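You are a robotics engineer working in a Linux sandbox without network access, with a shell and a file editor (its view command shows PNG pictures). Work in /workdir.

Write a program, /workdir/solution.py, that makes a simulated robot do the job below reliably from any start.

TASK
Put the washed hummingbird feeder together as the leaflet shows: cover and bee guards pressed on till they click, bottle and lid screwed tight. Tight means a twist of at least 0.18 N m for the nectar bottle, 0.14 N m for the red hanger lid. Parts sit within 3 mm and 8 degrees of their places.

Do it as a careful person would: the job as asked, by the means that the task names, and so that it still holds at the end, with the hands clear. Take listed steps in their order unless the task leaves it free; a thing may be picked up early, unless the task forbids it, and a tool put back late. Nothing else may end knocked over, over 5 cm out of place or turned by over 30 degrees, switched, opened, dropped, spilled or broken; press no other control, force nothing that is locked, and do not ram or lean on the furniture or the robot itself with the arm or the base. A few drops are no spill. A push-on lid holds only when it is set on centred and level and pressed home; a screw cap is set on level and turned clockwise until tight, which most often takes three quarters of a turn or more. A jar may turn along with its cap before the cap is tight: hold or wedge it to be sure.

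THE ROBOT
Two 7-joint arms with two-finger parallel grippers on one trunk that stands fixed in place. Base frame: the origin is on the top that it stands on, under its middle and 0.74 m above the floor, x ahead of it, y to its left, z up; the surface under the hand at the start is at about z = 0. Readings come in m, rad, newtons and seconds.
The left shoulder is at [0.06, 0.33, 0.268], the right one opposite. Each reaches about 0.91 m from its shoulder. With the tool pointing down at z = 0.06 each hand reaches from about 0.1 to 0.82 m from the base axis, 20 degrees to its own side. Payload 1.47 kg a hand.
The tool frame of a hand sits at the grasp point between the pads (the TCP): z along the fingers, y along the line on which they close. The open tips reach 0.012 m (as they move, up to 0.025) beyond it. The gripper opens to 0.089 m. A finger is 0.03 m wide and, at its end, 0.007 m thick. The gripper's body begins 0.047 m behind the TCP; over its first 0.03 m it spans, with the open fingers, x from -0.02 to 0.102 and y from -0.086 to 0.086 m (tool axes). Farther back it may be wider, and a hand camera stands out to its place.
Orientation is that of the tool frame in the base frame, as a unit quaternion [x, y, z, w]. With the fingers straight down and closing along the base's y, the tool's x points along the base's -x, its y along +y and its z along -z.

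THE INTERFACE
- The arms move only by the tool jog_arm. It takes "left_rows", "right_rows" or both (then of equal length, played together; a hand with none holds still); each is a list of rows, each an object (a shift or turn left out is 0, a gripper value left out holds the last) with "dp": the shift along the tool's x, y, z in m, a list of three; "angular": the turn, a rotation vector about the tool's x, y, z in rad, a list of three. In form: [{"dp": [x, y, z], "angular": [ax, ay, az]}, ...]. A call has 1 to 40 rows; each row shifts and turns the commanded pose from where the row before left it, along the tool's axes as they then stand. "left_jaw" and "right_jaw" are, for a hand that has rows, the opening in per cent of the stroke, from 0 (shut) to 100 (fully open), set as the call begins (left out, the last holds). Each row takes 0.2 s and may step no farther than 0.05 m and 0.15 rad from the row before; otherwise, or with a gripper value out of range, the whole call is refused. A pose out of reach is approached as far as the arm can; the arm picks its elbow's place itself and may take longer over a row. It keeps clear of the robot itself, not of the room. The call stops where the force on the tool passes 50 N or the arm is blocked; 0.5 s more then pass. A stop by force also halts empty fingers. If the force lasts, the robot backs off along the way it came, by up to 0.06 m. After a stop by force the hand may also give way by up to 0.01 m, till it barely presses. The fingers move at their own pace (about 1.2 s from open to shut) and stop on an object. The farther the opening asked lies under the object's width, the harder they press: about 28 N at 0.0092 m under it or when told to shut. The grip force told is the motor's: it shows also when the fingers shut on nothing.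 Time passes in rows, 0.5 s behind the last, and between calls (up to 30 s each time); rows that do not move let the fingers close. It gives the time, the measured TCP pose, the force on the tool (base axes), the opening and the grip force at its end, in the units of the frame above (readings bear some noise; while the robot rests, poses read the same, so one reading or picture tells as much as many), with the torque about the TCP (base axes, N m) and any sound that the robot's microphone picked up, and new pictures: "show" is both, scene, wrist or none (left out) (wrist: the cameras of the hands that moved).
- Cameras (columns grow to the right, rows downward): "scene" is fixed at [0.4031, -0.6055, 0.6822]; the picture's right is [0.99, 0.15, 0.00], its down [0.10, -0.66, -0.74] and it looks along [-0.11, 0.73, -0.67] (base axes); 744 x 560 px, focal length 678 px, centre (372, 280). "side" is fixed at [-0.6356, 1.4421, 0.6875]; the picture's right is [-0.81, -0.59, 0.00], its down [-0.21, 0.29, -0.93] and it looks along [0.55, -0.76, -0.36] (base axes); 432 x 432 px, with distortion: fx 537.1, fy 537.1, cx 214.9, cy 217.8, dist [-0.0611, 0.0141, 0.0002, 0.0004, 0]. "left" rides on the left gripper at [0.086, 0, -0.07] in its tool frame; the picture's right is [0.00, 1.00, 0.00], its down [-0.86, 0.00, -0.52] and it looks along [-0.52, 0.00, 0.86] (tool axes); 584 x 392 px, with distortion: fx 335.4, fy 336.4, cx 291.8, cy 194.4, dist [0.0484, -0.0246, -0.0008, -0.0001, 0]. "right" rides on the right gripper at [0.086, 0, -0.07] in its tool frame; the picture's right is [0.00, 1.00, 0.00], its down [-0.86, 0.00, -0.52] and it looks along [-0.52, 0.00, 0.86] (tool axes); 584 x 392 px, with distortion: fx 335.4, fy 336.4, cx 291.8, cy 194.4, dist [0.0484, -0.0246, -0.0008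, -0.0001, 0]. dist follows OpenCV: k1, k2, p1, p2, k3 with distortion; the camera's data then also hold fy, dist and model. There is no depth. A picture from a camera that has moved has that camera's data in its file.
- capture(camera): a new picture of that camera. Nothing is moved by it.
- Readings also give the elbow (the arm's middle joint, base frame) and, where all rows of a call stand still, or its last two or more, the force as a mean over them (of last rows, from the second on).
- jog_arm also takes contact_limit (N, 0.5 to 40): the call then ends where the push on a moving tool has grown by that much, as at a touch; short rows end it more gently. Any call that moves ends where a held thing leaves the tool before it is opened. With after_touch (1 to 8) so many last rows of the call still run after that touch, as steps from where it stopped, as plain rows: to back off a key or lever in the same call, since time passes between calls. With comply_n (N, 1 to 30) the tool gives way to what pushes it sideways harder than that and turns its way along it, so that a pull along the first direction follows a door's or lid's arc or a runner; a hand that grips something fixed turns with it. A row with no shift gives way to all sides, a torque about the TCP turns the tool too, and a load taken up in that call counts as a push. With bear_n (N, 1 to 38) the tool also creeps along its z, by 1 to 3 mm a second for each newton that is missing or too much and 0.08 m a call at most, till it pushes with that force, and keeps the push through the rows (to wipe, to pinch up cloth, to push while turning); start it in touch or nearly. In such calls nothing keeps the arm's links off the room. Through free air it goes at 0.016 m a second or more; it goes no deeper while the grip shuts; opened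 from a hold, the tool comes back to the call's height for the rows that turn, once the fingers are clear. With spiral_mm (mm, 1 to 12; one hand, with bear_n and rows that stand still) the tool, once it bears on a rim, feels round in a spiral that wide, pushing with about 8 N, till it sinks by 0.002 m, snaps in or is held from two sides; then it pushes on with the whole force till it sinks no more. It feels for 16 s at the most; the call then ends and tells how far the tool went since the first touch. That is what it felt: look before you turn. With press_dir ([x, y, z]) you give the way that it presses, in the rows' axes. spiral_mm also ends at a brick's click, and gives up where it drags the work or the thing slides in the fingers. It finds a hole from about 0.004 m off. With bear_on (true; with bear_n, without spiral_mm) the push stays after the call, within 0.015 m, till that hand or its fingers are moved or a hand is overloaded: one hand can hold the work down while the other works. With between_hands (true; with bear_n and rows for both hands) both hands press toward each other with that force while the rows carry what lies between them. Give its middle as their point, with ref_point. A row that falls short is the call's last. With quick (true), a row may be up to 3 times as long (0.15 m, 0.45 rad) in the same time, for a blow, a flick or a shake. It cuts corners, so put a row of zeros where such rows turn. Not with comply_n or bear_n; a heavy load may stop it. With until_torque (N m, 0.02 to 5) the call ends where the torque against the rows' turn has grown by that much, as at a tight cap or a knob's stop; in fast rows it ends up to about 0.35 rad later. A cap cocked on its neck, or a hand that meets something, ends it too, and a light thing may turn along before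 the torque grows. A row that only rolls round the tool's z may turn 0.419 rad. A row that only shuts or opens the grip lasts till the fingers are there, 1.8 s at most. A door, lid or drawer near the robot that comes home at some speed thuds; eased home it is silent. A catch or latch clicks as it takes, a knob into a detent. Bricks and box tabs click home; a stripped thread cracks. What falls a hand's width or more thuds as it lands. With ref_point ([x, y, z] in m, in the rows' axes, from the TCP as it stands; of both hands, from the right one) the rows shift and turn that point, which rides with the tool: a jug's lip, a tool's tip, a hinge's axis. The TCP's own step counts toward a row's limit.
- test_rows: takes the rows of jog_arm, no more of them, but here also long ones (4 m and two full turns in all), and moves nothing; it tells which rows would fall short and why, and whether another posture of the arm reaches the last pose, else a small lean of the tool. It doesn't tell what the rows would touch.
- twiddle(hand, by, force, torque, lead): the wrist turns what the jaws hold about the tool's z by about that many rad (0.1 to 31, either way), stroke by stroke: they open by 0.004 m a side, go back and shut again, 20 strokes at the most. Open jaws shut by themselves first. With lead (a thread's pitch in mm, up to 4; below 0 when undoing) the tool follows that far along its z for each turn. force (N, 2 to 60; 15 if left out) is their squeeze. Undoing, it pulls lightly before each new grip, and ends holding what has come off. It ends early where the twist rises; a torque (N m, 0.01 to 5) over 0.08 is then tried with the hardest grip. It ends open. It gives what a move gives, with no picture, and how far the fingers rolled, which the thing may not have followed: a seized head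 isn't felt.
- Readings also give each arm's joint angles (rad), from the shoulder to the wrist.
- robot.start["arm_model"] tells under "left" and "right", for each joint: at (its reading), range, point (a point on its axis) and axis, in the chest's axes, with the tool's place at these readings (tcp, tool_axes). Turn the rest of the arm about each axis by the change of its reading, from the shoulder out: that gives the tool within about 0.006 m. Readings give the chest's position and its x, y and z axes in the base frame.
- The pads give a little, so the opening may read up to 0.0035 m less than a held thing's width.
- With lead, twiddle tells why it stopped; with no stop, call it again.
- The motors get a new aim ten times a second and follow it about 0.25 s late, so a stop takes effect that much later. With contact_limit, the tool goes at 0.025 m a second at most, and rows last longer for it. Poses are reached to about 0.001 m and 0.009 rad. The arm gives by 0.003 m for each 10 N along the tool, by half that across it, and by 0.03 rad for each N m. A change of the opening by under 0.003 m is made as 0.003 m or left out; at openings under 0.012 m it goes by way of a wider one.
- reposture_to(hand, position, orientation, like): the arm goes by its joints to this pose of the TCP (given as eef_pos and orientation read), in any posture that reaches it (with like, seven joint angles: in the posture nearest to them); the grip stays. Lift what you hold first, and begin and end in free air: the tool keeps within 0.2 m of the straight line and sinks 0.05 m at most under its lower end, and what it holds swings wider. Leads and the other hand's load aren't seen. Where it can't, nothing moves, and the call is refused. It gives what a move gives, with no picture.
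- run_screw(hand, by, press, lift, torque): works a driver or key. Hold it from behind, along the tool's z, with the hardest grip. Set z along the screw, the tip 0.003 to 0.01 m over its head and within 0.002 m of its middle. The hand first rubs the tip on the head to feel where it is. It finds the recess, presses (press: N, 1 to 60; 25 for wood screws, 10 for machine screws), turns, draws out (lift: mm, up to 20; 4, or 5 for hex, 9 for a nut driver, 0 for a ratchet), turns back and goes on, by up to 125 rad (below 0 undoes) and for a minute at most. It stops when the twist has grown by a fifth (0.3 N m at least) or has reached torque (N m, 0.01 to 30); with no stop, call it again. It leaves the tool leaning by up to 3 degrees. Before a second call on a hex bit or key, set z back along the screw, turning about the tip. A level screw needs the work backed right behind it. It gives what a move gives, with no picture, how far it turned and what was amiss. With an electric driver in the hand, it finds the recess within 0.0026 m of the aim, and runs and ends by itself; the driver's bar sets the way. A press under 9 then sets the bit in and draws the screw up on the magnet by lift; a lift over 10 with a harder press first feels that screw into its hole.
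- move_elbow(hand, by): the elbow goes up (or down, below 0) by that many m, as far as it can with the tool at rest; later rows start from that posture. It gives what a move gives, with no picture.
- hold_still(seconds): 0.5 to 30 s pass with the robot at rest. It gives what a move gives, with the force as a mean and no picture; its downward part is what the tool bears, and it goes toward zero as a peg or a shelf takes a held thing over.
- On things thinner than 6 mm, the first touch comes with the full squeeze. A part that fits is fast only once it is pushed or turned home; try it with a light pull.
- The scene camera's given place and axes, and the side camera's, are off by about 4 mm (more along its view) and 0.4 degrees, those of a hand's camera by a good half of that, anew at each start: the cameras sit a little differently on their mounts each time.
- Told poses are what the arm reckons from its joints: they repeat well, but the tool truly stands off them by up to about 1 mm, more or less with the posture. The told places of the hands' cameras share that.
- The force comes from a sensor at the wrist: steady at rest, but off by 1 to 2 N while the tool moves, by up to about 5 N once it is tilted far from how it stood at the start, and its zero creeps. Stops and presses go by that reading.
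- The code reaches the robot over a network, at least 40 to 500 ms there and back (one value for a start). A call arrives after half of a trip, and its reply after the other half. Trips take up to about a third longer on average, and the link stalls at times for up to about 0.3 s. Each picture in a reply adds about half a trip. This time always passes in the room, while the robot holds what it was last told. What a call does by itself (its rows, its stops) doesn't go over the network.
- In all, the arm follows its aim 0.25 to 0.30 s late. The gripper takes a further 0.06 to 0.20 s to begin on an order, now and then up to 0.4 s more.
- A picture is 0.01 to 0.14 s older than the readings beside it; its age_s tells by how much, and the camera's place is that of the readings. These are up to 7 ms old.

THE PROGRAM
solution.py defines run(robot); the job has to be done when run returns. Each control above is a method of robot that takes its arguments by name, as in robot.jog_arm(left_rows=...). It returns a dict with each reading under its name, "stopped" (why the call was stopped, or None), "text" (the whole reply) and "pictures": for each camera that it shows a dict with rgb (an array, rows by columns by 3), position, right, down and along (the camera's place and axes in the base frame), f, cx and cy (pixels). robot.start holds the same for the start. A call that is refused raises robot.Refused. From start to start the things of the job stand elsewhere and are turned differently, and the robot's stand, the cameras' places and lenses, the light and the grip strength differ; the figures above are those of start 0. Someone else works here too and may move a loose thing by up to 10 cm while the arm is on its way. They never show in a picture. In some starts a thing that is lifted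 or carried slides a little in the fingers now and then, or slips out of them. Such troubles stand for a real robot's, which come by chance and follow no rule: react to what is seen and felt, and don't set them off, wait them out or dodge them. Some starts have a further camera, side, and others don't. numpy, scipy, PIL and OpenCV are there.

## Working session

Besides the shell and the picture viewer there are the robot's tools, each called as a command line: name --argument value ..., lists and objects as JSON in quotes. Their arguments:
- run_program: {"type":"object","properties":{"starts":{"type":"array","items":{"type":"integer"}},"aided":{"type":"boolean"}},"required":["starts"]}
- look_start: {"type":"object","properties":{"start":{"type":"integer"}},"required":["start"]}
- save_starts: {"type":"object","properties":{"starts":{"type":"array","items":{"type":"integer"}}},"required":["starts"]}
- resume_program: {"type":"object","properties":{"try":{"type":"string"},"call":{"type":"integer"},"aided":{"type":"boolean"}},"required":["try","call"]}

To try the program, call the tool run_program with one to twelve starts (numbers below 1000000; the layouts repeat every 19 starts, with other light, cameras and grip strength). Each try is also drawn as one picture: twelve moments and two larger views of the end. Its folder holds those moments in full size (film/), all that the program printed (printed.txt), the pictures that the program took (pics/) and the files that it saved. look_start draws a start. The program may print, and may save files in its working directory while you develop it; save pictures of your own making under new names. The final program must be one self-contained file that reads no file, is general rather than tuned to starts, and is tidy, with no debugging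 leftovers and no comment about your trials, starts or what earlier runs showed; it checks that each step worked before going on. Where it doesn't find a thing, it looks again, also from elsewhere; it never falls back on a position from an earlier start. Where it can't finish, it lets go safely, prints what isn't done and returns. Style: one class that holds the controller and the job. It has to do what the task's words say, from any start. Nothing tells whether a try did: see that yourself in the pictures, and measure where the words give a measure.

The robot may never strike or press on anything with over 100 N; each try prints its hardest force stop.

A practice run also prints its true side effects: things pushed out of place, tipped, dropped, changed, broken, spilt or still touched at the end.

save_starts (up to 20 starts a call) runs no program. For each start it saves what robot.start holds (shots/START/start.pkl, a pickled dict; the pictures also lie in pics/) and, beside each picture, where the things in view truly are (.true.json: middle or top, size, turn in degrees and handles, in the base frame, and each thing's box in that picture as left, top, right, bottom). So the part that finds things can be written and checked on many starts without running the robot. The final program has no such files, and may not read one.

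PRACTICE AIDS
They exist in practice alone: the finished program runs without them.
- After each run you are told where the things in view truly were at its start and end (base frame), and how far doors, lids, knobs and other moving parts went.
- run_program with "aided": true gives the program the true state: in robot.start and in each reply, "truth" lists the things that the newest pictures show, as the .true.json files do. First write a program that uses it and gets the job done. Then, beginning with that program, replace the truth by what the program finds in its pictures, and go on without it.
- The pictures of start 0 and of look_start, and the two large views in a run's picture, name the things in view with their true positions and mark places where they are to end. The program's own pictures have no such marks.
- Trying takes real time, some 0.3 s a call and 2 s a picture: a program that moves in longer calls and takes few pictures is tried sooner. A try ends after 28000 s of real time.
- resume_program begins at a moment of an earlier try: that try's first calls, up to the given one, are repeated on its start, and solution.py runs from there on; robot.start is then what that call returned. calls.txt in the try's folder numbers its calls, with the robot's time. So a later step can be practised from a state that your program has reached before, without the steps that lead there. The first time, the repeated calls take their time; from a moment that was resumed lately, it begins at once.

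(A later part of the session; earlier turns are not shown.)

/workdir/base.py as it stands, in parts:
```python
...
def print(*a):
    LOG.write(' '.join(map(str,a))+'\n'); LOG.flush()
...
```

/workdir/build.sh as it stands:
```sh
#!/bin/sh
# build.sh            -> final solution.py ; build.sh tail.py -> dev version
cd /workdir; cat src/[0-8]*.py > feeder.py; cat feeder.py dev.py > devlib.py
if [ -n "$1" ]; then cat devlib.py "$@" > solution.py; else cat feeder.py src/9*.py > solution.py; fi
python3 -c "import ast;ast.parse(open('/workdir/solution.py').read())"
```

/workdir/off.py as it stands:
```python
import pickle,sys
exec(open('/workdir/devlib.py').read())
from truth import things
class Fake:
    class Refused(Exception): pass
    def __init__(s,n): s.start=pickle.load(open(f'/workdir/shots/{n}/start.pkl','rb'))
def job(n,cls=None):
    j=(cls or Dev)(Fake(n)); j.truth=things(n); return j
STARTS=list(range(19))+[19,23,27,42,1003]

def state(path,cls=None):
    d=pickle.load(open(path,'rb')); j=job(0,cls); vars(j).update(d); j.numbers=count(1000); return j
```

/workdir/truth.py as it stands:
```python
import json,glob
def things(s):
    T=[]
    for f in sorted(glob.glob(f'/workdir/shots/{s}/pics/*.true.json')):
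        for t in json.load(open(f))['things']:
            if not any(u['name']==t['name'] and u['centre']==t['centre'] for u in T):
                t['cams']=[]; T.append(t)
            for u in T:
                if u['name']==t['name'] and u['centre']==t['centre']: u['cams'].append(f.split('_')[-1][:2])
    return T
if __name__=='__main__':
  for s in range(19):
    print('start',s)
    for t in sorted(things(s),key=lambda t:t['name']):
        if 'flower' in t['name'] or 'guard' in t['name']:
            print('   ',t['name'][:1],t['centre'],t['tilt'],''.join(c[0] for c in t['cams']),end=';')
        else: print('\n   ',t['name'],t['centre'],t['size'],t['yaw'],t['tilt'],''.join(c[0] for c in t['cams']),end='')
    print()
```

```bash
cd /workdir && cat dev.py xr.py xi.py t_kin.py kin.sh
```

```text
# ===================================================================== DEV ONLY
import os, pickle, time, sys, traceback
np.set_printoptions(suppress=True, precision=4, linewidth=200)
_LOG = open('log.txt', 'w') if os.path.basename(os.getcwd()) != 'workdir' and os.path.exists('.link') else sys.stdout
def log(*a):
    _LOG.write(' '.join(map(str, a)) + '\n'); _LOG.flush()
NAMES = dict(basin='nectar basin', perch='green perch ring', cover='red basin cover', flower='white feeder flower', guard='yellow bee guard', seal='black seal ring', bottle='nectar bottle', lid='red hanger lid')
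def mm(v): return np.round(np.asarray(v) * 1e3, 1)
def dg(v): return np.round(np.degrees(v), 1)
def pp(pose): return f"{mm(pose[0])} r{dg(Rotation.from_matrix(pose[1]).as_rotvec())}"
class Dev(FeederJob):
    n = 0; nv = 0; truth = None
    def call(self, control, **a):
        try:
            r = super().call(control, **a)
        except self.robot.Refused as e:
            log('REFUSED', control, str(e)[:300], np.round(a.get('like', 0), 2), np.round(a.get('position', 0), 3)); raise
        if control != 'test_rows': self.n += 1
        if r.get('truth'): self.truth = r['truth']
        hs = [a['hand']] if 'hand' in a else [h for h in HANDS if h + '_rows' in a]
        extra = [l[:260] for l in r['text'].split('\n') if not l.startswith(('left_', 'right_', 'chest', 'time:')) and 'joints allow' not in l]
        opt = {k: (round(v, 2) if isinstance(v, float) else v) for k, v in a.items() if k not in ('hand', 'left_rows', 'right_rows', 'position', 'orientation', 'like', 'show')}
        s = f"{self.n} t{self.readings['time']:.0f} {control[:4]} {opt or ''}"
        for h in hs if 'time' in r else []:
            p, R = self.tool(h)
            s += f" {h[0]} {mm(p)} yaw{dg(azimuth(-R[:,1])-np.pi/2):.0f} z{dg(R[:2,2])} F{r[h+'_contact_force']} T{r[h+'_wrist_torque']} gap{r[h+'_finger_gap']*1e3:.1f}/{r[h+'_grip_force']}"
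            if control == 'reposture_to': s += f" q{np.round(self.joints(h),2)}"
        log(s, extra or '')
        return r
    def view(self, picture, hand=None):
        v = super().view(picture, hand); self.nv += 1; v.name = f'v{self.nv:03d}'
        if _LOG is not sys.stdout:
            d = dict(vars(v)); d['rgb'] = None; d['truth'] = self.truth; d['call'] = self.n
            pickle.dump(d, open(v.name + '.pkl', 'wb')); cv2.imwrite(v.name + '.png', np.asarray(picture['rgb'])[..., ::-1])
            log('   view', v.name)
        return v
    def true(self, kind, near=None):
        T = [t for t in self.truth if t['name'] == NAMES[kind]]
        if near is not None: T.sort(key=lambda t: apart(t['centre'], near))
        return T
    def true_pose(self, t):
        c = np.array(t['centre'], float)
        if 'bottle' in t['name'] and t['tilt'] > 45:
            ax = -level(t['yaw'] * DEGREE); return c - .056 * ax, turn(np.cross(UP, ax) * np.pi / 2)
        return np.array([c[0], c[1], max(0, t['foot_top_z'][0])]), turn(t['yaw'] * DEGREE * UP)
    def tell(self, *kinds):
        self.call('capture', camera='scene')
        for k in kinds:
            for t in self.true(k): log('   TRUE', k, mm(t['centre']), 'yaw', t['yaw'], 'tilt', t['tilt'], mm(t['foot_top_z']), {a: b for a, b in t.items() if a not in ('name', 'centre', 'yaw', 'tilt', 'foot_top_z', 'size', 'box')} or '')
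def load_view(path):
    d = pickle.load(open(path + '.pkl', 'rb')); d['rgb'] = cv2.imread(path + '.png')[..., ::-1].astype(np.float32)
    return SimpleNamespace(**d)
class Run(Dev):
    TRIES = 5
    def report(self, text):
        log('##', text); print(text)
        if _LOG is not sys.stdout:
            d = {k: v for k, v in vars(self).items() if k not in ('robot', 'numbers')}; d['readings'] = {k: v for k, v in self.readings.items() if k != 'pictures'}
            G = [(p, p.gripped) for p in self.parts]
            for p, g in G: p.gripped = None
            pickle.dump(d, open(f'state{self.n:03d}.pkl', 'wb'))
            for p, g in G: p.gripped = g
    def enter(self, view, kind, found, part=None):
        n = len(self.parts); p = super().enter(view, kind, found, part)
        if len(self.parts) > n and self.truth:
            c = middle(found.pose, kind); e = min([apart(t['centre'], c) for t in self.true(kind)] + [9])
            log('   NEW', 'FALSE' if e > .025 else 'true', kind, view.name, view.hand, mm(c), f'q{found.quality:.2f} s{found.seen:.2f} c{found.contrast:.0f} blur{p.blur*1e3:.0f}')
        return p
    def cmp(self, tag, kind, pose):
        if not self.truth: return log('  ', tag, kind, pp(pose))
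        c = placed(pose, [0, 0, .056 if kind == 'bottle' else 0]); T = self.true(kind, c)
        if not T: return log('  ', tag, kind, pp(pose), 'no truth')
        t = T[0]; e = np.array(t['centre']) - c
        if kind != 'bottle': e[2] = t['foot_top_z'][0] - c[2]
        log('  ', tag, kind, pp(pose), 'true-own', mm(e), 'yaw', t['yaw'], 'tilt', t['tilt'])
    def measure(self, view, part):
        r = super().measure(view, part); self.cmp('measure', part.kind, part.pose); return r
    def measure_feeder(self, view):
        r = super().measure_feeder(view); a = self.anchor(); self.cmp(f'feeder{"" if r else " NONE"}', a.kind, a.pose); return r
    def check_hold(self, view, part):
        if _LOG is not sys.stdout: pickle.dump((part.kind, part.in_hand, part.gripped.name), open(view.name + '.hold', 'wb'))
        r = super().check_hold(view, part); self.cmp('hold', part.kind, self.carried(part)); return r
    def steadiness(self, view, part):
        r = super().steadiness(view, part); log('   inhand', part.kind, f'steady {r:.2f}'); return r
    def sighted_hold(self, view, part):
        f = super().sighted_hold(view, part); log('   inhand', part.kind, 'd', mm(f.pose[0] - part.in_hand[0]), dg(turn_between(part.in_hand[1], f.pose[1])), f'q{f.quality:.2f} seen{f.seen:.2f}')
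        return f
    def attach(self, part, port=None):
        super().attach(part, port); self.cmp('attach', part.kind, part.pose)
    def is_seated(self, view, part):
        r = super().is_seated(view, part)
        if not r: log('   NOT SEATED', part.kind)
        return r
    def forget(self, part):
        log('   FORGET', part.kind, pp(part.pose)); super().forget(part)
    def survey(self):
        super().survey(); log('leaflet', pp(self.leaflet), self.wall)
        for p in self.parts: self.cmp(f'survey trust{p.trust:.2f} blur{p.blur*1e3:.0f}', p.kind, p.pose)
    def call(self, control, **a):
        r = super().call(control, **a)
        for h in HANDS:
            if (a.get('hand') == h or h + '_rows' in a) and self.leaflet is not None:
                b = self.robot_balls(h); w = (self.from_leaflet(b[:, :3]) - b[:, 3]).min(); o = self.between(b, self.robot_balls(HANDS[h == 'left']))
                if min(w, o) < 0.008: log('   CLOSE', h, 'leaf/wall', mm(w), 'other', mm(o), np.round(self.joints(h), 2))
        return r
def run(robot):
    j = Run(robot); j.truth = robot.start.get('truth'); t0 = time.process_time()
    try: j.run()
    except Exception: log(traceback.format_exc()); raise
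    finally: log('cpu', time.process_time() - t0)
import json
class Inj(Run):
    drops = []; stop_after = None
    def steps_left(self):
        s = super().steps_left()
        if self.stop_after and len(self.fitted(self.stop_after)) == COUNT[self.stop_after]: return []
        return s
    def shed(self, d):
        log('## SHED', d); super().shed(d); self.tell(*[k for k in COUNT if k in self.missed], 'cover')
    def bring(self, part, port):
        if not (self.drops and self.drops[0][0] == part.kind): return super().bring(part, port)
        kind, r, ang, *z = self.drops.pop(0)
        hand, seat = self.holder(part), SEATS[part.kind]
        feeder = [o for o in self.parts if o.fitted]
        off = r * 1e-3 * level(azimuth(self.seat(port) - self.seat() if port is not None else self.feeder()[1][:, 0]) + ang * DEGREE) + self.seat() - self.seat(port)
        plan = self.choose(self.plans([(0, hand, [(t[0] + off + (seat.over + (z[0] * 1e-3 if z else 0)) * UP, t[1])]) for t in self.settings(part, port)], seat.open, feeder))
        self.travel(plan); self.jog(hand, plan.poses[0])
        log('## DROP', kind, r, ang, mm(self.seat()))
        self.robot.jog_arm(**{hand + '_rows': [dict(dp=[0, 0, 0])], hand + '_jaw': min(100, (part.grip.width + .014) / STROKE * 100)})
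        self.robot.jog_arm(**{hand + '_rows': [dict(dp=[0, 0, 0])] * 4}); self.n += 2
        self.tell(kind)
        self.jog(hand, gap=0)
        raise Setback('drop did not register')
def run(robot):
    cfg = json.load(open('/workdir/inj.json')); t0 = time.process_time()
    if 'arm_model' in robot.start and robot.start['time'] < 1:
        j = Inj(robot); j.truth = robot.start.get('truth')
        L = [t for t in j.truth if t['name'] == 'leaflet'][0]['centre']
        c = min(cfg['starts'], key=lambda c: apart(c['leaflet'], L))
    else:
        S = [(c, pickle.load(open('/workdir/runs/' + c['state'] + '.pkl', 'rb'))) for c in cfg['resumes']]
        c, d = min(S, key=lambda s: abs(s[1]['readings']['time'] - robot.start['time']))
        j = Inj.__new__(Inj); j.barred = {h: [] for h in HANDS}; j.grips_tried = []
        vars(j).update(d); j.robot = robot; j.numbers = count(1000); j.readings.update(robot.start); j.aims = {}
        j.recover()
    j.drops, j.stop_after = c['drops'], c.get('stop')
    try: j.run()
    except Exception: log(traceback.format_exc()); raise
    finally: log('cpu', time.process_time() - t0)
exec(open('/workdir/off.py').read())
AX={}
def bottle_yaw(n):
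    j=job(n); best=None
    for c in('left','right','scene'):
        v=j.view(j.readings['pictures'][c],c if c in HANDS else None); m=j.fit_unturned(v,'bottle',np.array(j.true('bottle')[0]['centre']))
        if best is None or m.quality*m.seen>best.quality*best.seen: best=m
    return best.pose
class K(FeederJob):
    def __init__(s,robot,n,shift=None):
        super().__init__(robot); s.n=n; s.out=[]; s.hops=0; s.worst=(1,''); s.where=''
    def setq(s,h,q):
        p,R=s.forward(h,q)[0]; s.readings[h+'_eef_pos']=p; s.readings[h+'_orientation']=Rotation.from_matrix(R).as_quat(); s.readings[h+'_joint angles']=q
    def note(s,h):
        b=s.robot_balls(h); o=s.between(b,s.robot_balls(HANDS[h=='left'])); w=(s.from_leaflet(b[:,:3])-b[:,3]).min(); st=s.between(b[3:],s.stand)
        for v,t in((o-.02,'other'),(w+(s.hops<1),'leaf'),(st,'stand')):
            if v<s.worst[0]: s.worst=(round(float(v),3),t,s.where)
    def swing(s,h,q):
        for a in s.sweep(h,s.joints(h),q): s.setq(h,a); s.note(h)
        s.hops+=1; return True
    def jog(s,h,pose=None,gap=None,**o):
        if gap is not None: s.readings[h+'_finger_gap']=max(gap,s.width if gap<.027 and s.width and not(gap in(.02,.022,.014,.024)) else 0)
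        if pose is not None:
            q=s.solve(h,pose,near=s.joints(h))
            if q is None: s.out.append(f'JOGFAIL({s.where})'); return
            s.setq(h,q); s.note(h)
    width=0
    def roll(s,h,a,step,**o):
        q=s.joints(h); q[6]+=a*np.sign(s.forward(h,q)[2][6]@s.tool(h)[1][:,2])
        if abs(q[6])>3.0: s.out.append('J7!')
        s.swing(h,q); s.hops-=1; return 'x'
    def look(s,h,pose=None,**o): s.jog(h,pose); return SimpleNamespace(tool=s.tool(h))
    open_look=look
    def survey(s):
        d=job(s.n); T=[t for t in d.truth if t['name']=='leaflet'][0]; s.note_leaflet((np.r_[T['centre'][:2],0],turn(T['yaw']*DEGREE*UP))); s.parts=[]
        for k in COUNT:
            for t in d.true(k): s.parts.append(SimpleNamespace(number=next(s.numbers),kind=k,pose=bottle_yaw(s.n) if k=='bottle' else d.true_pose(t),fitted=False,blur=0,trust=1,in_hand=None,tight=False,awkward=0))
        if os.environ.get('TOP'):
            rng=np.random.default_rng(s.n)
            for p in s.parts:
                if p.kind in RIGHTING and rng.random()<.6: p.pose=resting(p.kind,p.pose[0],tipped(rng.uniform(0,6.28),rng.choice(RESTS[p.kind][1:])*DEGREE))
        s.tabletop+=[p.pose[0] for p in s.parts]+list(placed(s.leaflet, grid((-1, 1), (0,), (0,)) * LEAFLET))
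        if len(s.parts)!=14: s.out.append(f'only{len(s.parts)}')
        for spot in ((.3,.1,0),(.7,0,0),(.4,-.3,0),(.1,.2,0)):
            if s.from_leaflet(np.array([spot]))[0]>0 and s.inspect(np.array(spot)) is None: s.out.append(f'nopeer{spot}')
    def search(s,done,near): return done()
    def forget(s,p): pass
    def notice(s,v): return []
    def refine_leaflet(s,v): pass
    def measure(s,v,p): s.width=grip_for(p.kind,p.pose).width; s.where=p.kind
    def measure_feeder(s,v): return True
    def is_seated(s,v,p): return True
    def take_hold(s,*a): pass
    def check_hold(s,*a): return True
    def fit(s,v,k,pose,*a): return SimpleNamespace(pose=pose,quality=1,seen=1)
    def spokes(s,v,pose): return pose
    def press(s,*a): return True
    def sink(s,part): s.lift(s.holder(part),SEATS[part.kind].stop-s.height(part))
    def screw_in(s,h,k): s.roll(h,4.4,0); s.roll(h,-4.4,0); s.lift(h,SCREWS[k.kind].palm-s.tool(h)[0][2])
    def tighten(s,*a): pass
    def pick(s,part,hands,direct):
        r=super().pick(part,hands,direct)
        if r:
            h=s.holder(part); t=dg(np.arccos(-s.tool(h)[1][2,2]))
            s.out.append(f"{part.kind[:2]}{h[0].upper()}"+('' if direct=='fit' else f'[{direct[0]}{t:.0f}]'))
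        return r
    def put_down(s,part,*a):
        p=s.carried(part)[0]; super().put_down(part,*a); s.out.append(f'>{dg(np.arccos(part.pose[1][2,2].clip(-1,1))):.0f}' if part.kind in RIGHTING else '>')
    def report(s,t): s.out.append('<'+t+'>')
for n in map(int,sys.argv[1:] or range(19)):
    t0=time.time(); k=K(Fake(n),n); k.run(); print(n,f'{time.time()-t0:.0f}s hops{k.hops}',k.worst,' '.join(k.out),flush=True)
cd /workdir; ./build.sh xb.py; (timeout 550 python3 t_kin.py 0 1 2 3 4 5 6 7 8 > /tmp/a.txt 2>&1 & timeout 550 python3 t_kin.py 9 10 11 12 13 14 15 16 17 18 > /tmp/b.txt 2>&1; wait); cat /tmp/a.txt /tmp/b.txt | sed 's/<The feeder is put together.>/OK/; s/<Not done.*/FAIL/'
```

```bash
cd /workdir && sed -i 's/def search(s,done,near): return done()/def search(s,done,near,within=2): return done()/' t_kin.py && sh kin.sh 2>&1 | cut -c1-220; for s in 026_start204 026_start201 026_start206 026_start208 026_start202 026_start207 026_start210 026_start18; do ls runs/$s/state*.pkl | tr '\n' ' '; echo; done
```

```text
0 6s hops56 (0.008, 'leaf', 'flower') peL coL flL flL flL flL guL guR guR guR seR boR liR OK
1 6s hops57 (0.019, 'leaf', 'flower') baL > peL coR flL flL flL flL guL guL guL guL seL boR liL OK
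2 9s hops64 (-0.018, 'other', 'bottle') peL coL flL flL flL flL guL guL guL guR[m0] >0 guL seL boR[m0] > boL liL OK
3 5s hops55 (0.019, 'leaf', 'guard') peL coL flL flL flL flL guL guL guL guL seL boL liL OK
4 11s hops73 (0.017, 'leaf', 'guard') baR > peL coR[m33] > coR flR flL flL flL guL[m12] >0 guL guL guL guL seL boR liL[m33] >0 liL OK
5 6s hops60 (0.012, 'leaf', 'flower') peL coL flL flL flR flL guL guL guR guL seL boL[m0] > boL liL OK
6 11s hops61 (0.016, 'leaf', 'flower') peL coL flL flL flL flR guL guL guL[m12] >0 guL guL[m45] >0 guL seR[m22] > seR boR liR OK
7 6s hops61 (0.018, 'stand', 'bottle') peR coR flL flL flL flL guL guL guR guR seR boR liR OK
8 7s hops58 (0.02, 'stand', 'lid') peL coL flR[m0] >0 flL flL flL flL guL guL guL guL seL boR[m0] > boL liL OK
9 9s hops68 (0.012, 'leaf', 'guard') peL coR flR flR flR flR guL guR guL guL[m22] >0 guL seR boR[m0] > boR liL OK
10 6s hops67 (0.034, 'leaf', 'flower') baL > peL coR flR flL flL flL guL guL guL guL seL boR liR OK
11 10s hops76 (0.013, 'other', 'lid') peL[m0] > peR coR flR flL[m0] >0 flR flL[m0] >0 flR flL[m0] >0 flR guR guR guR guR seR boR liR OK
12 11s hops79 (0.011, 'other', 'guard') baL > peL coL flL flL flL flL guL guL guR[m0] >0 guL guL seL[m55] > seL boR[m0] > boL liL OK
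13 13s hops72 (-0.003, 'other', 'flower') peL coL flL flR flR flR guR guL guL[m33] >0 guL guL[m33] >0 guL seL[m22] > seL boR liR OK
14 16s hops66 (0.007, 'other', 'flower') peL coL flL flL flL flR[m45] >0 flL guL guL guL guL seR[m12] > seR boL liL OK
15 11s hops70 (0.0, 'leaf', '') peL[m22] > peL coL flL flL flL flR[m22] >0 flR guR guR guL guL seL boR liR OK
16 7s hops59 (0.028, 'stand', 'seal') baL > peL coR[m0] > coL flL flL flL flL guL guL guL guL seL boL liL OK
17 6s hops54 (0.014, 'leaf', 'flower') peL coL flL flL flL flL guL guL guL guR seR boR liL OK
18 10s hops66 (0.005, 'stand', 'guard') baL > peL coL flL flL flL flL guL guL guL[m55] >0 guL guR seR boL liR OK
runs/026_start204/state092.pkl runs/026_start204/state436.pkl 
runs/026_start201/state065.pkl runs/026_start201/state209.pkl runs/026_start201/state355.pkl runs/026_start201/state501.pkl 
runs/026_start206/state244.pkl runs/026_start206/state354.pkl runs/026_start206/state382.pkl runs/026_start206/state389.pkl runs/026_start206/state391.pkl runs/026_start206/state392.pkl runs/026_start206/state393.pkl 
runs/026_start208/state163.pkl runs/026_start208/state241.pkl runs/026_start208/state248.pkl runs/026_start208/state258.pkl runs/026_start208/state294.pkl runs/026_start208/state320.pkl runs/026_start208/state536.pkl runs/026_start208/state675.pkl 
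runs/026_start202/state373.pkl runs/026_start202/state379.pkl runs/026_start202/state545.pkl 
runs/026_start207/state044.pkl runs/026_start207/state047.pkl runs/026_start207/state410.pkl 
runs/026_start210/state035.pkl runs/026_start210/state264.pkl runs/026_start210/state444.pkl 
runs/026_start18/state138.pkl runs/026_start18/state142.pkl runs/026_start18/state261.pkl runs/026_start18/state311.pkl runs/026_start18/state457.pkl runs/026_start18/state524.pkl 
```

```bash
cd /workdir && cat > mkinj.py <<'EOF'
import json,sys
exec(open('/workdir/off.py').read())
def mk(cfg,resumes=()):
    S=[]
    for n,(drops,stop) in cfg.items():
        j=job(n%19); L=[t for t in j.truth if t['name']=='leaflet'][0]['centre']
        S.append(dict(leaflet=L[:2],drops=drops,stop=stop)); print(n,L)
    json.dump(dict(starts=S,resumes=list(resumes)),open('/workdir/inj.json','w'))
EOF
cat off.py; python3 - <<'EOF'
exec(open('/workdir/mkinj.py').read())
mk({0:([['flower',30,45],['guard',35,45],['seal',42,45]],'seal'),
    3:([['flower',70,0],['guard',70,30],['seal',7,45]],'seal'),
    17:([['guard',0,0],['seal',70,45],['bottle',20,0],['lid',25,0]],None),
    7:([['perch',14,0],['cover',14,0]],'cover'),
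    10:([['flower',0,0],['guard',41,3],['seal',14,0],['lid',12,0]],None),
    1:([['cover',40,0],['flower',52,30],['guard',50,45]],'guard')})
EOF
./build.sh xr.py xi.py
```

```text
import pickle,sys
exec(open('/workdir/devlib.py').read())
from truth import things
class Fake:
    class Refused(Exception): pass
    def __init__(s,n): s.start=pickle.load(open(f'/workdir/shots/{n}/start.pkl','rb'))
def job(n,cls=None):
    j=(cls or Dev)(Fake(n)); j.truth=things(n); return j
STARTS=list(range(19))+[19,23,27,42,1003]

def state(path,cls=None):
    d=pickle.load(open(path,'rb')); j=job(0,cls); vars(j).update(d); j.numbers=count(1000); return j
0 [0.712, 0.108, 0.133]
3 [0.723, 0.318, 0.133]
17 [0.709, 0.094, 0.133]
7 [0.721, -0.12, 0.133]
10 [0.718, 0.233, 0.133]
1 [0.693, 0.252, 0.133]
```

run_program --starts '[0,3,17,7,10,1]' --aided true

```text
start 0: the program ran to its end; ended at 2790 s after 1417 calls; force stops 0; side effects: none; picture: runs/027_start0/film.png
truly, at the start (base frame, m): nectar basin middle [0.337, 0.223, 0.015], turned -179.0 degrees; green perch ring middle [0.305, 0.481, 0.006], turned 153.0 degrees; white feeder flower middle [0.612, 0.371, 0.006], turned -92.0 degrees; white feeder flower middle [0.546, 0.143, 0.006], turned 68.0 degrees; white feeder flower middle [0.411, 0.095, 0.006], turned -109.0 degrees; white feeder flower middle [0.485, 0.15, 0.006], turned -168.0 degrees; black seal ring middle [0.291, -0.121, 0.003], turned -90.0 degrees; red basin cover middle [0.173, -0.177, 0.016], turned 18.0 degrees; yellow bee guard middle [0.571, -0.023, 0.007], turned 49.0 degrees; yellow bee guard middle [0.476, 0.076, 0.007], turned 107.0 degrees; yellow bee guard middle [0.168, 0.212, 0.007], turned 10.0 degrees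; yellow bee guard middle [0.286, 0.094, 0.007], turned -125.0 degrees; nectar bottle middle [0.358, 0.013, 0.028], turned 18.0 degrees; red hanger lid middle [0.498, 0.009, 0.018], turned -105.0 degrees; leaflet middle [0.712, 0.108, 0.133], turned -86.0 degrees
truly, at the end (base frame, m): nectar basin middle [0.425, 0.422, 0.015], turned 162.0 degrees; green perch ring middle [0.425, 0.422, 0.01], turned 135.0 degrees; white feeder flower middle [0.384, 0.422, 0.04], turned -180.0 degrees; white feeder flower middle [0.425, 0.463, 0.04], turned 54.0 degrees; white feeder flower middle [0.466, 0.422, 0.04], turned -107.0 degrees; white feeder flower middle [0.425, 0.381, 0.04], turned 93.0 degrees; black seal ring middle [0.291, -0.121, 0.003], turned -90.0 degrees; red basin cover middle [0.425, 0.422, 0.038], turned -45.0 degrees; yellow bee guard middle [0.425, 0.463, 0.053], turned 5.0 degrees; yellow bee guard middle [0.425, 0.381, 0.053], turned 107.0 degrees; yellow bee guard middle [0.506, 0.375, 0.007], turned -110.0 degrees; yellow bee guard middle [0.466, 0.422, 0.053], turned -111.0 degrees; nectar bottle middle [0.358, 0.013, 0.028], turned 18.0 degrees; red hanger lid middle [0.498, 0.009, 0.018], turned -105.0 degrees; red cartridge middle [0.45, -0.975, 0.032], turned -90.0 degrees; blue cartridge middle [0.45, -1.045, 0.032], turned -90.0 degrees
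Setback in placing flower 1 of 4: the flower slipped out of the left hand
Setback in placing flower 1 of 4: the flower does not go into its place
Setback in placing flower 2 of 4: the flower does not go into its place
Setback in placing flower 3 of 4: the flower has moved
Setback in placing flower 3 of 4: the flower is no longer where it was
Setback in placing guard 1 of 4: the guard slipped out of the left hand
Setback in placing guard 2 of 4: the guard is out of reach
Setback in placing guard 4 of 4: the guard is no longer where it was
Setback in placing guard 4 of 4: the guard is out of reach
Setback in placing guard 4 of 4: the guard has moved
Setback in placing guard 4 of 4: the fingers met something on their way to the guard
Setback in placing guard 4 of 4: the guard does not show where it was
Not done: placing guard 4 of 4, placing seal 1 of 1, placing bottle 1 of 1, screwing the bottle tight, placing lid 1 of 1, screwing the lid tight

start 3: the program ran to its end; ended at 2410 s after 1312 calls; force stops 0; side effects: none; picture: runs/027_start3/film.png
truly, at the start (base frame, m): nectar basin middle [0.431, 0.287, 0.015], turned 86.0 degrees; green perch ring middle [0.27, 0.513, 0.006], turned 36.0 degrees; white feeder flower middle [0.519, 0.517, 0.006], turned 127.0 degrees; white feeder flower middle [0.48, 0.172, 0.006], turned -147.0 degrees; white feeder flower middle [0.451, 0.582, 0.006], turned -87.0 degrees; white feeder flower middle [0.319, 0.258, 0.006], turned 36.0 degrees; black seal ring middle [0.181, -0.021, 0.003], turned 117.0 degrees; red basin cover middle [0.34, 0.058, 0.016], turned -169.0 degrees; yellow bee guard middle [0.573, 0.359, 0.007], turned -121.0 degrees; yellow bee guard middle [0.418, 0.428, 0.007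], turned 22.0 degrees; yellow bee guard middle [0.229, 0.174, 0.007], turned 148.0 degrees; yellow bee guard middle [0.187, -0.165, 0.007], turned -117.0 degrees; nectar bottle middle [0.522, 0.018, 0.028], turned -108.0 degrees; red hanger lid middle [0.358, -0.137, 0.018], turned -118.0 degrees; leaflet middle [0.723, 0.318, 0.133], turned -88.0 degrees
truly, at the end (base frame, m): nectar basin middle [0.444, 0.483, 0.015], turned 10.0 degrees; green perch ring middle [0.443, 0.484, 0.01], turned -41.0 degrees; white feeder flower middle [0.44, 0.524, 0.04], turned 166.0 degrees; white feeder flower middle [0.484, 0.487, 0.04], turned -105.0 degrees; white feeder flower middle [0.402, 0.48, 0.04], turned 150.0 degrees; white feeder flower middle [0.447, 0.443, 0.04], turned 166.0 degrees; black seal ring middle [0.444, 0.482, 0.037], turned 85.0 degrees; red basin cover middle [0.444, 0.483, 0.038], turned 140.0 degrees; yellow bee guard middle [0.484, 0.486, 0.053], turned 154.0 degrees; yellow bee guard middle [0.447, 0.442, 0.053], turned -18.0 degrees; yellow bee guard middle [0.403, 0.48, 0.053], turned -115.0 degrees; yellow bee guard middle [0.44, 0.524, 0.053], turned 109.0 degrees; nectar bottle middle [0.522, 0.018, 0.028], turned -108.0 degrees; red hanger lid middle [0.358, -0.137, 0.018], turned -118.0 degrees; leaflet middle [0.723, 0.318, 0.133], turned -88.0 degrees
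Setback in placing flower 1 of 4: the flower slipped out of the left hand
Setback in placing guard 1 of 4: the guard slipped out of the left hand
Setback in placing guard 4 of 4: the guard is no longer where it was
Setback in placing guard 4 of 4: the guard does not show where it was
The feeder is put together.

start 17: the program ran to its end; ended at 6384 s after 3320 calls; force stops 0; side effects: none; picture: runs/027_start17/film.png
truly, at the start (base frame, m): nectar basin middle [0.227, 0.031, 0.015], turned -168.0 degrees; green perch ring middle [0.262, 0.259, 0.006], turned -6.0 degrees; white feeder flower middle [0.548, 0.277, 0.006], turned 155.0 degrees; white feeder flower middle [0.393, 0.343, 0.006], turned -56.0 degrees; white feeder flower middle [0.455, 0.249, 0.006], turned 97.0 degrees; white feeder flower middle [0.364, 0.129, 0.006], turned 0.0 degrees; black seal ring middle [0.393, -0.397, 0.003], turned -85.0 degrees; red basin cover middle [0.194, -0.176, 0.016], turned -110.0 degrees; yellow bee guard middle [0.441, 0.062, 0.007], turned -115.0 degrees; yellow bee guard middle [0.342, 0.008, 0.007], turned -111.0 degrees; yellow bee guard middle [0.544, 0.179, 0.007], turned 90.0 degrees; yellow bee guard middle [0.562, -0.112, 0.007], turned 149.0 degrees; nectar bottle middle [0.493, -0.26, 0.028], turned -29.0 degrees; red hanger lid middle [0.278, -0.336, 0.018], turned -21.0 degrees; leaflet middle [0.709, 0.094, 0.133], turned -85.0 degrees
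truly, at the end (base frame, m): nectar basin middle [0.344, -0.076, 0.015], turned -164.0 degrees; green perch ring middle [0.344, -0.075, 0.01], turned -1.0 degrees; white feeder flower middle [0.372, -0.105, 0.04], turned -85.0 degrees; white feeder flower middle [0.315, -0.104, 0.04], turned -134.0 degrees; white feeder flower middle [0.316, -0.046, 0.04], turned 23.0 degrees; white feeder flower middle [0.374, -0.047, 0.04], turned 45.0 degrees; black seal ring middle [0.393, -0.397, 0.003], turned -85.0 degrees; red basin cover middle [0.344, -0.076, 0.038], turned -92.0 degrees; yellow bee guard middle [0.374, -0.048, 0.053], turned -147.0 degrees; yellow bee guard middle [0.344, -0.067, 0.041], turned -72.0 degrees; yellow bee guard middle [0.316, -0.046, 0.053], turned 89.0 degrees; yellow bee guard middle [0.314, -0.104, 0.053], turned -137.0 degrees; nectar bottle middle [0.493, -0.26, 0.028], turned -29.0 degrees; red hanger lid middle [0.278, -0.336, 0.018], turned -21.0 degrees
Setback in placing guard 1 of 4: the guard slipped out of the left hand
Setback in placing guard 4 of 4: no guard is to be seen
Setback in placing guard 4 of 4: no guard is to be seen
Setback in placing guard 4 of 4: no guard is to be seen
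Setback in placing guard 4 of 4: no guard is to be seen
Setback in placing guard 4 of 4: no guard is to be seen
Not done: placing guard 4 of 4, placing seal 1 of 1, placing bottle 1 of 1, screwing the bottle tight, placing lid 1 of 1, screwing the lid tight

start 7: the program ran to its end; ended at 2028 s after 774 calls; force stops 0; side effects: none; picture: runs/027_start7/film.png
truly, at the start (base frame, m): nectar basin middle [0.295, -0.093, 0.015], turned 129.0 degrees; green perch ring middle [0.22, 0.143, 0.006], turned -158.0 degrees; white feeder flower middle [0.509, 0.096, 0.006], turned -161.0 degrees; white feeder flower middle [0.434, 0.151, 0.006], turned 137.0 degrees; white feeder flower middle [0.55, -0.008, 0.006], turned -43.0 degrees; white feeder flower middle [0.226, -0.221, 0.006], turned 93.0 degrees; black seal ring middle [0.325, -0.542, 0.003], turned 83.0 degrees; red basin cover middle [0.469, -0.253, 0.016], turned -81.0 degrees; yellow bee guard middle [0.544, -0.359, 0.007], turned 38.0 degrees; yellow bee guard middle [0.316, -0.214, 0.007], turned -11.0 degrees; yellow bee guard middle [0.57, -0.133, 0.007], turned -172.0 degrees; yellow bee guard middle [0.495, -0.506, 0.007], turned 161.0 degrees; nectar bottle middle [0.444, -0.043, 0.028], turned -78.0 degrees; red hanger lid middle [0.314, -0.4, 0.018], turned 116.0 degrees; leaflet middle [0.721, -0.12, 0.133], turned -86.0 degrees
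truly, at the end (base frame, m): nectar basin middle [0.295, -0.093, 0.015], turned 129.0 degrees; green perch ring middle [0.313, -0.099, 0.031], turned -156.0 degrees; white feeder flower middle [0.509, 0.096, 0.006], turned -161.0 degrees; white feeder flower middle [0.434, 0.151, 0.006], turned 137.0 degrees; white feeder flower middle [0.55, -0.008, 0.006], turned -43.0 degrees; white feeder flower middle [0.226, -0.221, 0.006], turned 93.0 degrees; black seal ring middle [0.325, -0.542, 0.003], turned 83.0 degrees; red basin cover middle [0.469, -0.253, 0.016], turned -81.0 degrees; yellow bee guard middle [0.544, -0.359, 0.007], turned 38.0 degrees; yellow bee guard middle [0.316, -0.214, 0.007], turned -11.0 degrees; yellow bee guard middle [0.57, -0.133, 0.007], turned -172.0 degrees; yellow bee guard middle [0.495, -0.506, 0.007], turned 161.0 degrees; nectar bottle middle [0.444, -0.043, 0.028], turned -78.0 degrees; red hanger lid middle [0.314, -0.4, 0.018], turned 116.0 degrees; steel drip valve middle [0.25, 1.07, 0.023], turned -90.0 degrees
Setback in placing perch 1 of 1: the perch does not sit in its place
Setback in placing perch 1 of 1: no perch is to be seen
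Setback in placing perch 1 of 1: no perch is to be seen
Setback in placing perch 1 of 1: no perch is to be seen
Setback in placing perch 1 of 1: no perch is to be seen
Not done: placing perch 1 of 1, placing cover 1 of 1, placing flower 1 of 4, placing flower 2 of 4, placing flower 3 of 4, placing flower 4 of 4, placing guard 1 of 4, placing guard 2 of 4, placing guard 3 of 4, placing guard 4 of 4, placing seal 1 of 1, placing bottle 1 of 1, screwing the bottle tight, placing lid 1 of 1, screwing the lid tight

start 10: the program ran to its end; ended at 1080 s after 546 calls; force stops 0; side effects: none; picture: runs/027_start10/film.png
truly, at the start (base frame, m): nectar basin middle [0.351, 0.26, 0.015], turned -92.0 degrees; green perch ring middle [0.272, 0.451, 0.006], turned -166.0 degrees; white feeder flower middle [0.427, 0.614, 0.006], turned -41.0 degrees; white feeder flower middle [0.552, 0.498, 0.006], turned 70.0 degrees; white feeder flower middle [0.514, 0.048, 0.006], turned 27.0 degrees; white feeder flower middle [0.491, 0.606, 0.006], turned 170.0 degrees; black seal ring middle [0.453, 0.225, 0.003], turned 8.0 degrees; red basin cover middle [0.195, 0.116, 0.016], turned 81.0 degrees; yellow bee guard middle [0.477, 0.323, 0.007], turned 104.0 degrees; yellow bee guard middle [0.556, 0.205, 0.007], turned -136.0 degrees; yellow bee guard middle [0.346, 0.078, 0.007], turned -76.0 degrees; yellow bee guard middle [0.299, -0.122, 0.007], turned 71.0 degrees; nectar bottle middle [0.494, -0.066, 0.028], turned 122.0 degrees; red hanger lid middle [0.382, 0.141, 0.018], turned 110.0 degrees; leaflet middle [0.718, 0.233, 0.133], turned -86.0 degrees
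truly, at the end (base frame, m): nectar basin middle [0.357, 0.316, 0.015], turned -63.0 degrees; green perch ring middle [0.357, 0.317, 0.01], turned -135.0 degrees; white feeder flower middle [0.315, 0.316, 0.04], turned 69.0 degrees; white feeder flower middle [0.357, 0.357, 0.04], turned 123.0 degrees; white feeder flower middle [0.356, 0.316, 0.04], turned 27.0 degrees; white feeder flower middle [0.356, 0.275, 0.04], turned -93.0 degrees; black seal ring middle [0.453, 0.225, 0.003], turned 8.0 degrees; red basin cover middle [0.357, 0.316, 0.038], turned 135.0 degrees; yellow bee guard middle [0.477, 0.323, 0.007], turned 104.0 degrees; yellow bee guard middle [0.556, 0.205, 0.007], turned -136.0 degrees; yellow bee guard middle [0.346, 0.078, 0.007], turned -76.0 degrees; yellow bee guard middle [0.299, -0.122, 0.007], turned 71.0 degrees; nectar bottle middle [0.494, -0.066, 0.028], turned 122.0 degrees; red hanger lid middle [0.382, 0.141, 0.018], turned 110.0 degrees; leaflet middle [0.718, 0.233, 0.133], turned -86.0 degrees
Setback in placing flower 1 of 4: the flower slipped out of the left hand
Setback in placing flower 1 of 4: the flower is out of reach
Setback in placing flower 1 of 4: the flower has slid in the fingers
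Setback in placing flower 4 of 4: the flower is out of reach
Setback in placing flower 4 of 4: the flower is out of reach
Setback in placing flower 4 of 4: the flower is out of reach
Setback in placing flower 4 of 4: the flower is out of reach
Setback in placing flower 4 of 4: the flower is out of reach
Not done: placing flower 4 of 4, placing guard 1 of 4, placing guard 2 of 4, placing guard 3 of 4, placing guard 4 of 4, placing seal 1 of 1, placing bottle 1 of 1, screwing the bottle tight, placing lid 1 of 1, screwing the lid tight

start 1: the program ran to its end; ended at 2223 s after 829 calls; force stops 0; side effects: none; picture: runs/027_start1/film.png
truly, at the start (base frame, m): nectar basin middle [0.381, 0.204, 0.015], turned 1.0 degrees; green perch ring middle [0.282, 0.503, 0.006], turned 170.0 degrees; white feeder flower middle [0.428, 0.444, 0.006], turned 82.0 degrees; white feeder flower middle [0.475, 0.329, 0.006], turned 101.0 degrees; white feeder flower middle [0.414, 0.046, 0.006], turned 71.0 degrees; white feeder flower middle [0.531, 0.203, 0.006], turned 155.0 degrees; black seal ring middle [0.231, -0.106, 0.003], turned -75.0 degrees; red basin cover middle [0.204, 0.094, 0.016], turned 56.0 degrees; yellow bee guard middle [0.538, 0.366, 0.007], turned 64.0 degrees; yellow bee guard middle [0.472, 0.283, 0.007], turned 166.0 degrees; yellow bee guard middle [0.528, 0.01, 0.007], turned 20.0 degrees; yellow bee guard middle [0.291, 0.245, 0.007], turned -169.0 degrees; nectar bottle middle [0.415, -0.181, 0.028], turned -68.0 degrees; red hanger lid middle [0.257, -0.219, 0.018], turned -115.0 degrees; leaflet middle [0.693, 0.252, 0.133], turned -95.0 degrees
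truly, at the end (base frame, m): nectar basin middle [0.4, 0.179, 0.015], turned -3.0 degrees; green perch ring middle [0.399, 0.179, 0.01], turned 170.0 degrees; white feeder flower middle [0.428, 0.444, 0.006], turned 82.0 degrees; white feeder flower middle [0.475, 0.329, 0.006], turned 101.0 degrees; white feeder flower middle [0.414, 0.046, 0.006], turned 71.0 degrees; white feeder flower middle [0.531, 0.203, 0.006], turned 155.0 degrees; black seal ring middle [0.231, -0.106, 0.003], turned -75.0 degrees; red basin cover middle [0.441, 0.206, 0.039], turned 81.0 degrees; yellow bee guard middle [0.538, 0.366, 0.007], turned 64.0 degrees; yellow bee guard middle [0.472, 0.283, 0.007], turned 166.0 degrees; yellow bee guard middle [0.528, 0.01, 0.007], turned 20.0 degrees; yellow bee guard middle [0.291, 0.245, 0.007], turned -169.0 degrees; nectar bottle middle [0.415, -0.181, 0.028], turned -68.0 degrees; red hanger lid middle [0.257, -0.219, 0.018], turned -115.0 degrees; red cartridge middle [0.45, -0.975, 0.032], turned -90.0 degrees; blue cartridge middle [0.45, -1.045, 0.032], turned -90.0 degrees
Setback in placing basin 1 of 1: the basin has moved
Setback in placing basin 1 of 1: the basin is no longer where it was
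Setback in placing cover 1 of 1: the cover slipped out of the right hand
Setback in placing cover 1 of 1: no cover is to be seen
Setback in placing cover 1 of 1: no cover is to be seen
Setback in placing cover 1 of 1: no cover is to be seen
Setback in placing cover 1 of 1: no cover is to be seen
Not done: placing cover 1 of 1, placing flower 1 of 4, placing flower 2 of 4, placing flower 3 of 4, placing flower 4 of 4, placing guard 1 of 4, placing guard 2 of 4, placing guard 3 of 4, placing guard 4 of 4, placing seal 1 of 1, placing bottle 1 of 1, screwing the bottle tight, placing lid 1 of 1, screwing the lid tight
```

```bash
cd /workdir && grep -n -E '^##|TRUE|NEW|FORGET|NOT SEATED' runs/027_start0/log.txt | cut -c1-170 | sed -n '14,120p'
```

```text
25:   NEW true perch v007 None [309.5 488.6   5. ] q0.74 s1.00 c11 blur21
144:## DROP flower 30 45 [341.5 219.2   0. ]
146:   TRUE flower [612. 371.   6.] yaw -92.0 tilt 0 [ 0. 11.] 
147:   TRUE flower [546. 143.   6.] yaw 68.0 tilt 0 [ 0. 11.] 
148:   TRUE flower [368. 206.  42.] yaw -148.0 tilt 25 [28. 57.] 
149:   TRUE flower [485. 150.   6.] yaw -168.0 tilt 0 [ 0. 11.] 
150:   FORGET flower [412.4  94.2   0. ] r[ 0.   0.  16.8]
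151:## Setback in placing flower 1 of 4: the flower slipped out of the left hand
210:## SHED 0
226:   TRUE flower [612. 371.   6.] yaw -92.0 tilt 0 [ 0. 11.] 
227:   TRUE flower [546. 143.   6.] yaw 68.0 tilt 0 [ 0. 11.] 
228:   TRUE flower [376. 223.  42.] yaw -146.0 tilt 26 [28. 57.] 
229:   TRUE flower [485. 150.   6.] yaw -168.0 tilt 0 [ 0. 11.] 
230:   TRUE cover [348. 236.  38.] yaw -25.0 tilt 0 [22. 53.] 
290:## SHED 1
306:   TRUE flower [612. 371.   6.] yaw -92.0 tilt 0 [ 0. 11.] 
307:   TRUE flower [546. 143.   6.] yaw 68.0 tilt 0 [ 0. 11.] 
308:   TRUE flower [361. 230.  42.] yaw -149.0 tilt 22 [29. 56.] 
309:   TRUE flower [485. 150.   6.] yaw -168.0 tilt 0 [ 0. 11.] 
310:   TRUE cover [331. 244.  38.] yaw -25.0 tilt 0 [22. 53.] 
585:   NEW FALSE guard v165 right [ 348.5 -947.9    5. ] q0.60 s1.00 c10 blur6
625:## Setback in placing flower 1 of 4: the flower does not go into its place
695:## SHED 0
711:   TRUE flower [612. 371.   6.] yaw -92.0 tilt 0 [ 0. 11.] 
712:   TRUE flower [546. 143.   6.] yaw 68.0 tilt 0 [ 0. 11.] 
713:   TRUE flower [374. 248.  40.] yaw -153.0 tilt 0 [34. 45.] 
714:   TRUE flower [399. 121.   6.] yaw 132.0 tilt 0 [ 0. 11.] 
715:   TRUE cover [338. 259.  38.] yaw -25.0 tilt 0 [22. 53.] 
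767:## SHED 1
783:   TRUE flower [612. 371.   6.] yaw -92.0 tilt 0 [ 0. 11.] 
784:   TRUE flower [546. 143.   6.] yaw 68.0 tilt 0 [ 0. 11.] 
785:   TRUE flower [384. 243.  40.] yaw -153.0 tilt 0 [34. 45.] 
786:   TRUE flower [399. 121.   6.] yaw 132.0 tilt 0 [ 0. 11.] 
787:   TRUE cover [349. 254.  38.] yaw -25.0 tilt 0 [22. 53.] 
1057:   NEW FALSE guard v310 right [ 471.6 -953.4    5. ] q0.60 s1.00 c9 blur6
1158:## SHED 0
1174:   TRUE flower [612. 371.   6.] yaw -92.0 tilt 0 [ 0. 11.] 
1175:   TRUE flower [546. 143.   6.] yaw 68.0 tilt 0 [ 0. 11.] 
1176:   TRUE flower [386. 238.  40.] yaw -131.0 tilt 0 [34. 45.] 
1177:   TRUE flower [355. 204.  40.] yaw 110.0 tilt 0 [34. 45.] 
1178:   TRUE cover [341. 243.  38.] yaw -26.0 tilt 0 [22. 53.] 
1231:## SHED 1
1248:   TRUE flower [612. 371.   6.] yaw -92.0 tilt 0 [ 0. 11.] 
1249:   TRUE flower [546. 143.   6.] yaw 68.0 tilt 0 [ 0. 11.] 
1250:   TRUE flower [380. 242.  40.] yaw -130.0 tilt 0 [34. 45.] 
1251:   TRUE flower [349. 208.  40.] yaw 111.0 tilt 0 [34. 45.] 
1252:   TRUE cover [335. 247.  38.] yaw -25.0 tilt 0 [22. 53.] 
1567:## Setback in placing flower 2 of 4: the flower does not go into its place
1635:## SHED 0
1652:   TRUE flower [612. 371.   6.] yaw -92.0 tilt 0 [ 0. 11.] 
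1653:   TRUE flower [479. 261.   6.] yaw 129.0 tilt 0 [ 0. 11.] 
1654:   TRUE flower [386. 240.  40.] yaw -129.0 tilt 0 [34. 45.] 
1655:   TRUE flower [355. 209.  40.] yaw 113.0 tilt 0 [34. 45.] 
1656:   TRUE cover [340. 247.  38.] yaw -23.0 tilt 0 [22. 53.] 
1708:## SHED 1
1740:   NEW true flower v508 left [512.8 350.7   5. ] q0.96 s1.00 c87 blur3
1743:   TRUE flower [612. 371.   6.] yaw -92.0 tilt 0 [ 0. 11.] 
1744:   TRUE flower [479. 261.   6.] yaw 129.0 tilt 0 [ 0. 11.] 
1745:   TRUE flower [512. 351.   6.] yaw -161.0 tilt 0 [ 0. 11.] 
1746:   TRUE flower [419. 380.  40.] yaw 93.0 tilt 0 [34. 45.] 
1747:   TRUE cover [419. 420.  38.] yaw -45.0 tilt 0 [22. 53.] 
1788:## Setback in placing flower 3 of 4: the flower has moved
1794:   NEW true flower v517 left [521.1 290.    5. ] q1.00 s1.00 c83 blur2
1795:   FORGET flower [480.1 260.1   0. ] r[ 0.   0.  38.8]
1796:## Setback in placing flower 3 of 4: the flower is no longer where it was
1921:## DROP guard 35 45 [420.5 420.7   0. ]
1923:   TRUE guard [571. -23.   7.] yaw 49.0 tilt 0 [ 0. 15.] 
1924:   TRUE guard [476.  76.   7.] yaw 107.0 tilt 0 [ 0. 15.] 
1925:   TRUE guard [506. 375.   7.] yaw -94.0 tilt 90 [-1. 16.] 
1926:   TRUE guard [286.  94.   7.] yaw -125.0 tilt 0 [ 0. 15.] 
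1927:   FORGET guard [341.2 139.2   0. ] r[0. 0. 0.]
1928:## Setback in placing guard 1 of 4: the guard slipped out of the left hand
1954:   NEW true guard v543 left [504.4 375.1   7.6] q1.00 s1.00 c27 blur3
1975:## Setback in placing guard 2 of 4: the guard is out of reach
2066:   FORGET guard [ 348.5 -947.9    0. ] r[0. 0. 0.]
2067:   FORGET guard [ 471.6 -953.4    0. ] r[0. 0. 0.]
2068:## Setback in placing guard 4 of 4: the guard is no longer where it was
2072:## Setback in placing guard 4 of 4: the guard is out of reach
2195:   NEW FALSE seal v600 None [741.3 943.    5. ] q0.60 s0.59 c15 blur26
2212:   FORGET seal [741.3 943.    0. ] r[0. 0. 0.]
2230:   NEW FALSE guard v609 right [ 356.7 -965.1    5. ] q0.70 s1.00 c22 blur6
2238:## Setback in placing guard 4 of 4: the guard has moved
2250:## Setback in placing guard 4 of 4: the fingers met something on their way to the guard
2256:   FORGET guard [ 346.5 -967.5    0. ] r[0. 0. 0.]
2257:## Setback in placing guard 4 of 4: the guard does not show where it was
2258:## Not done: placing guard 4 of 4, placing seal 1 of 1, placing bottle 1 of 1, screwing the bottle tight, placing lid 1 of 1, screwing the lid tight
```

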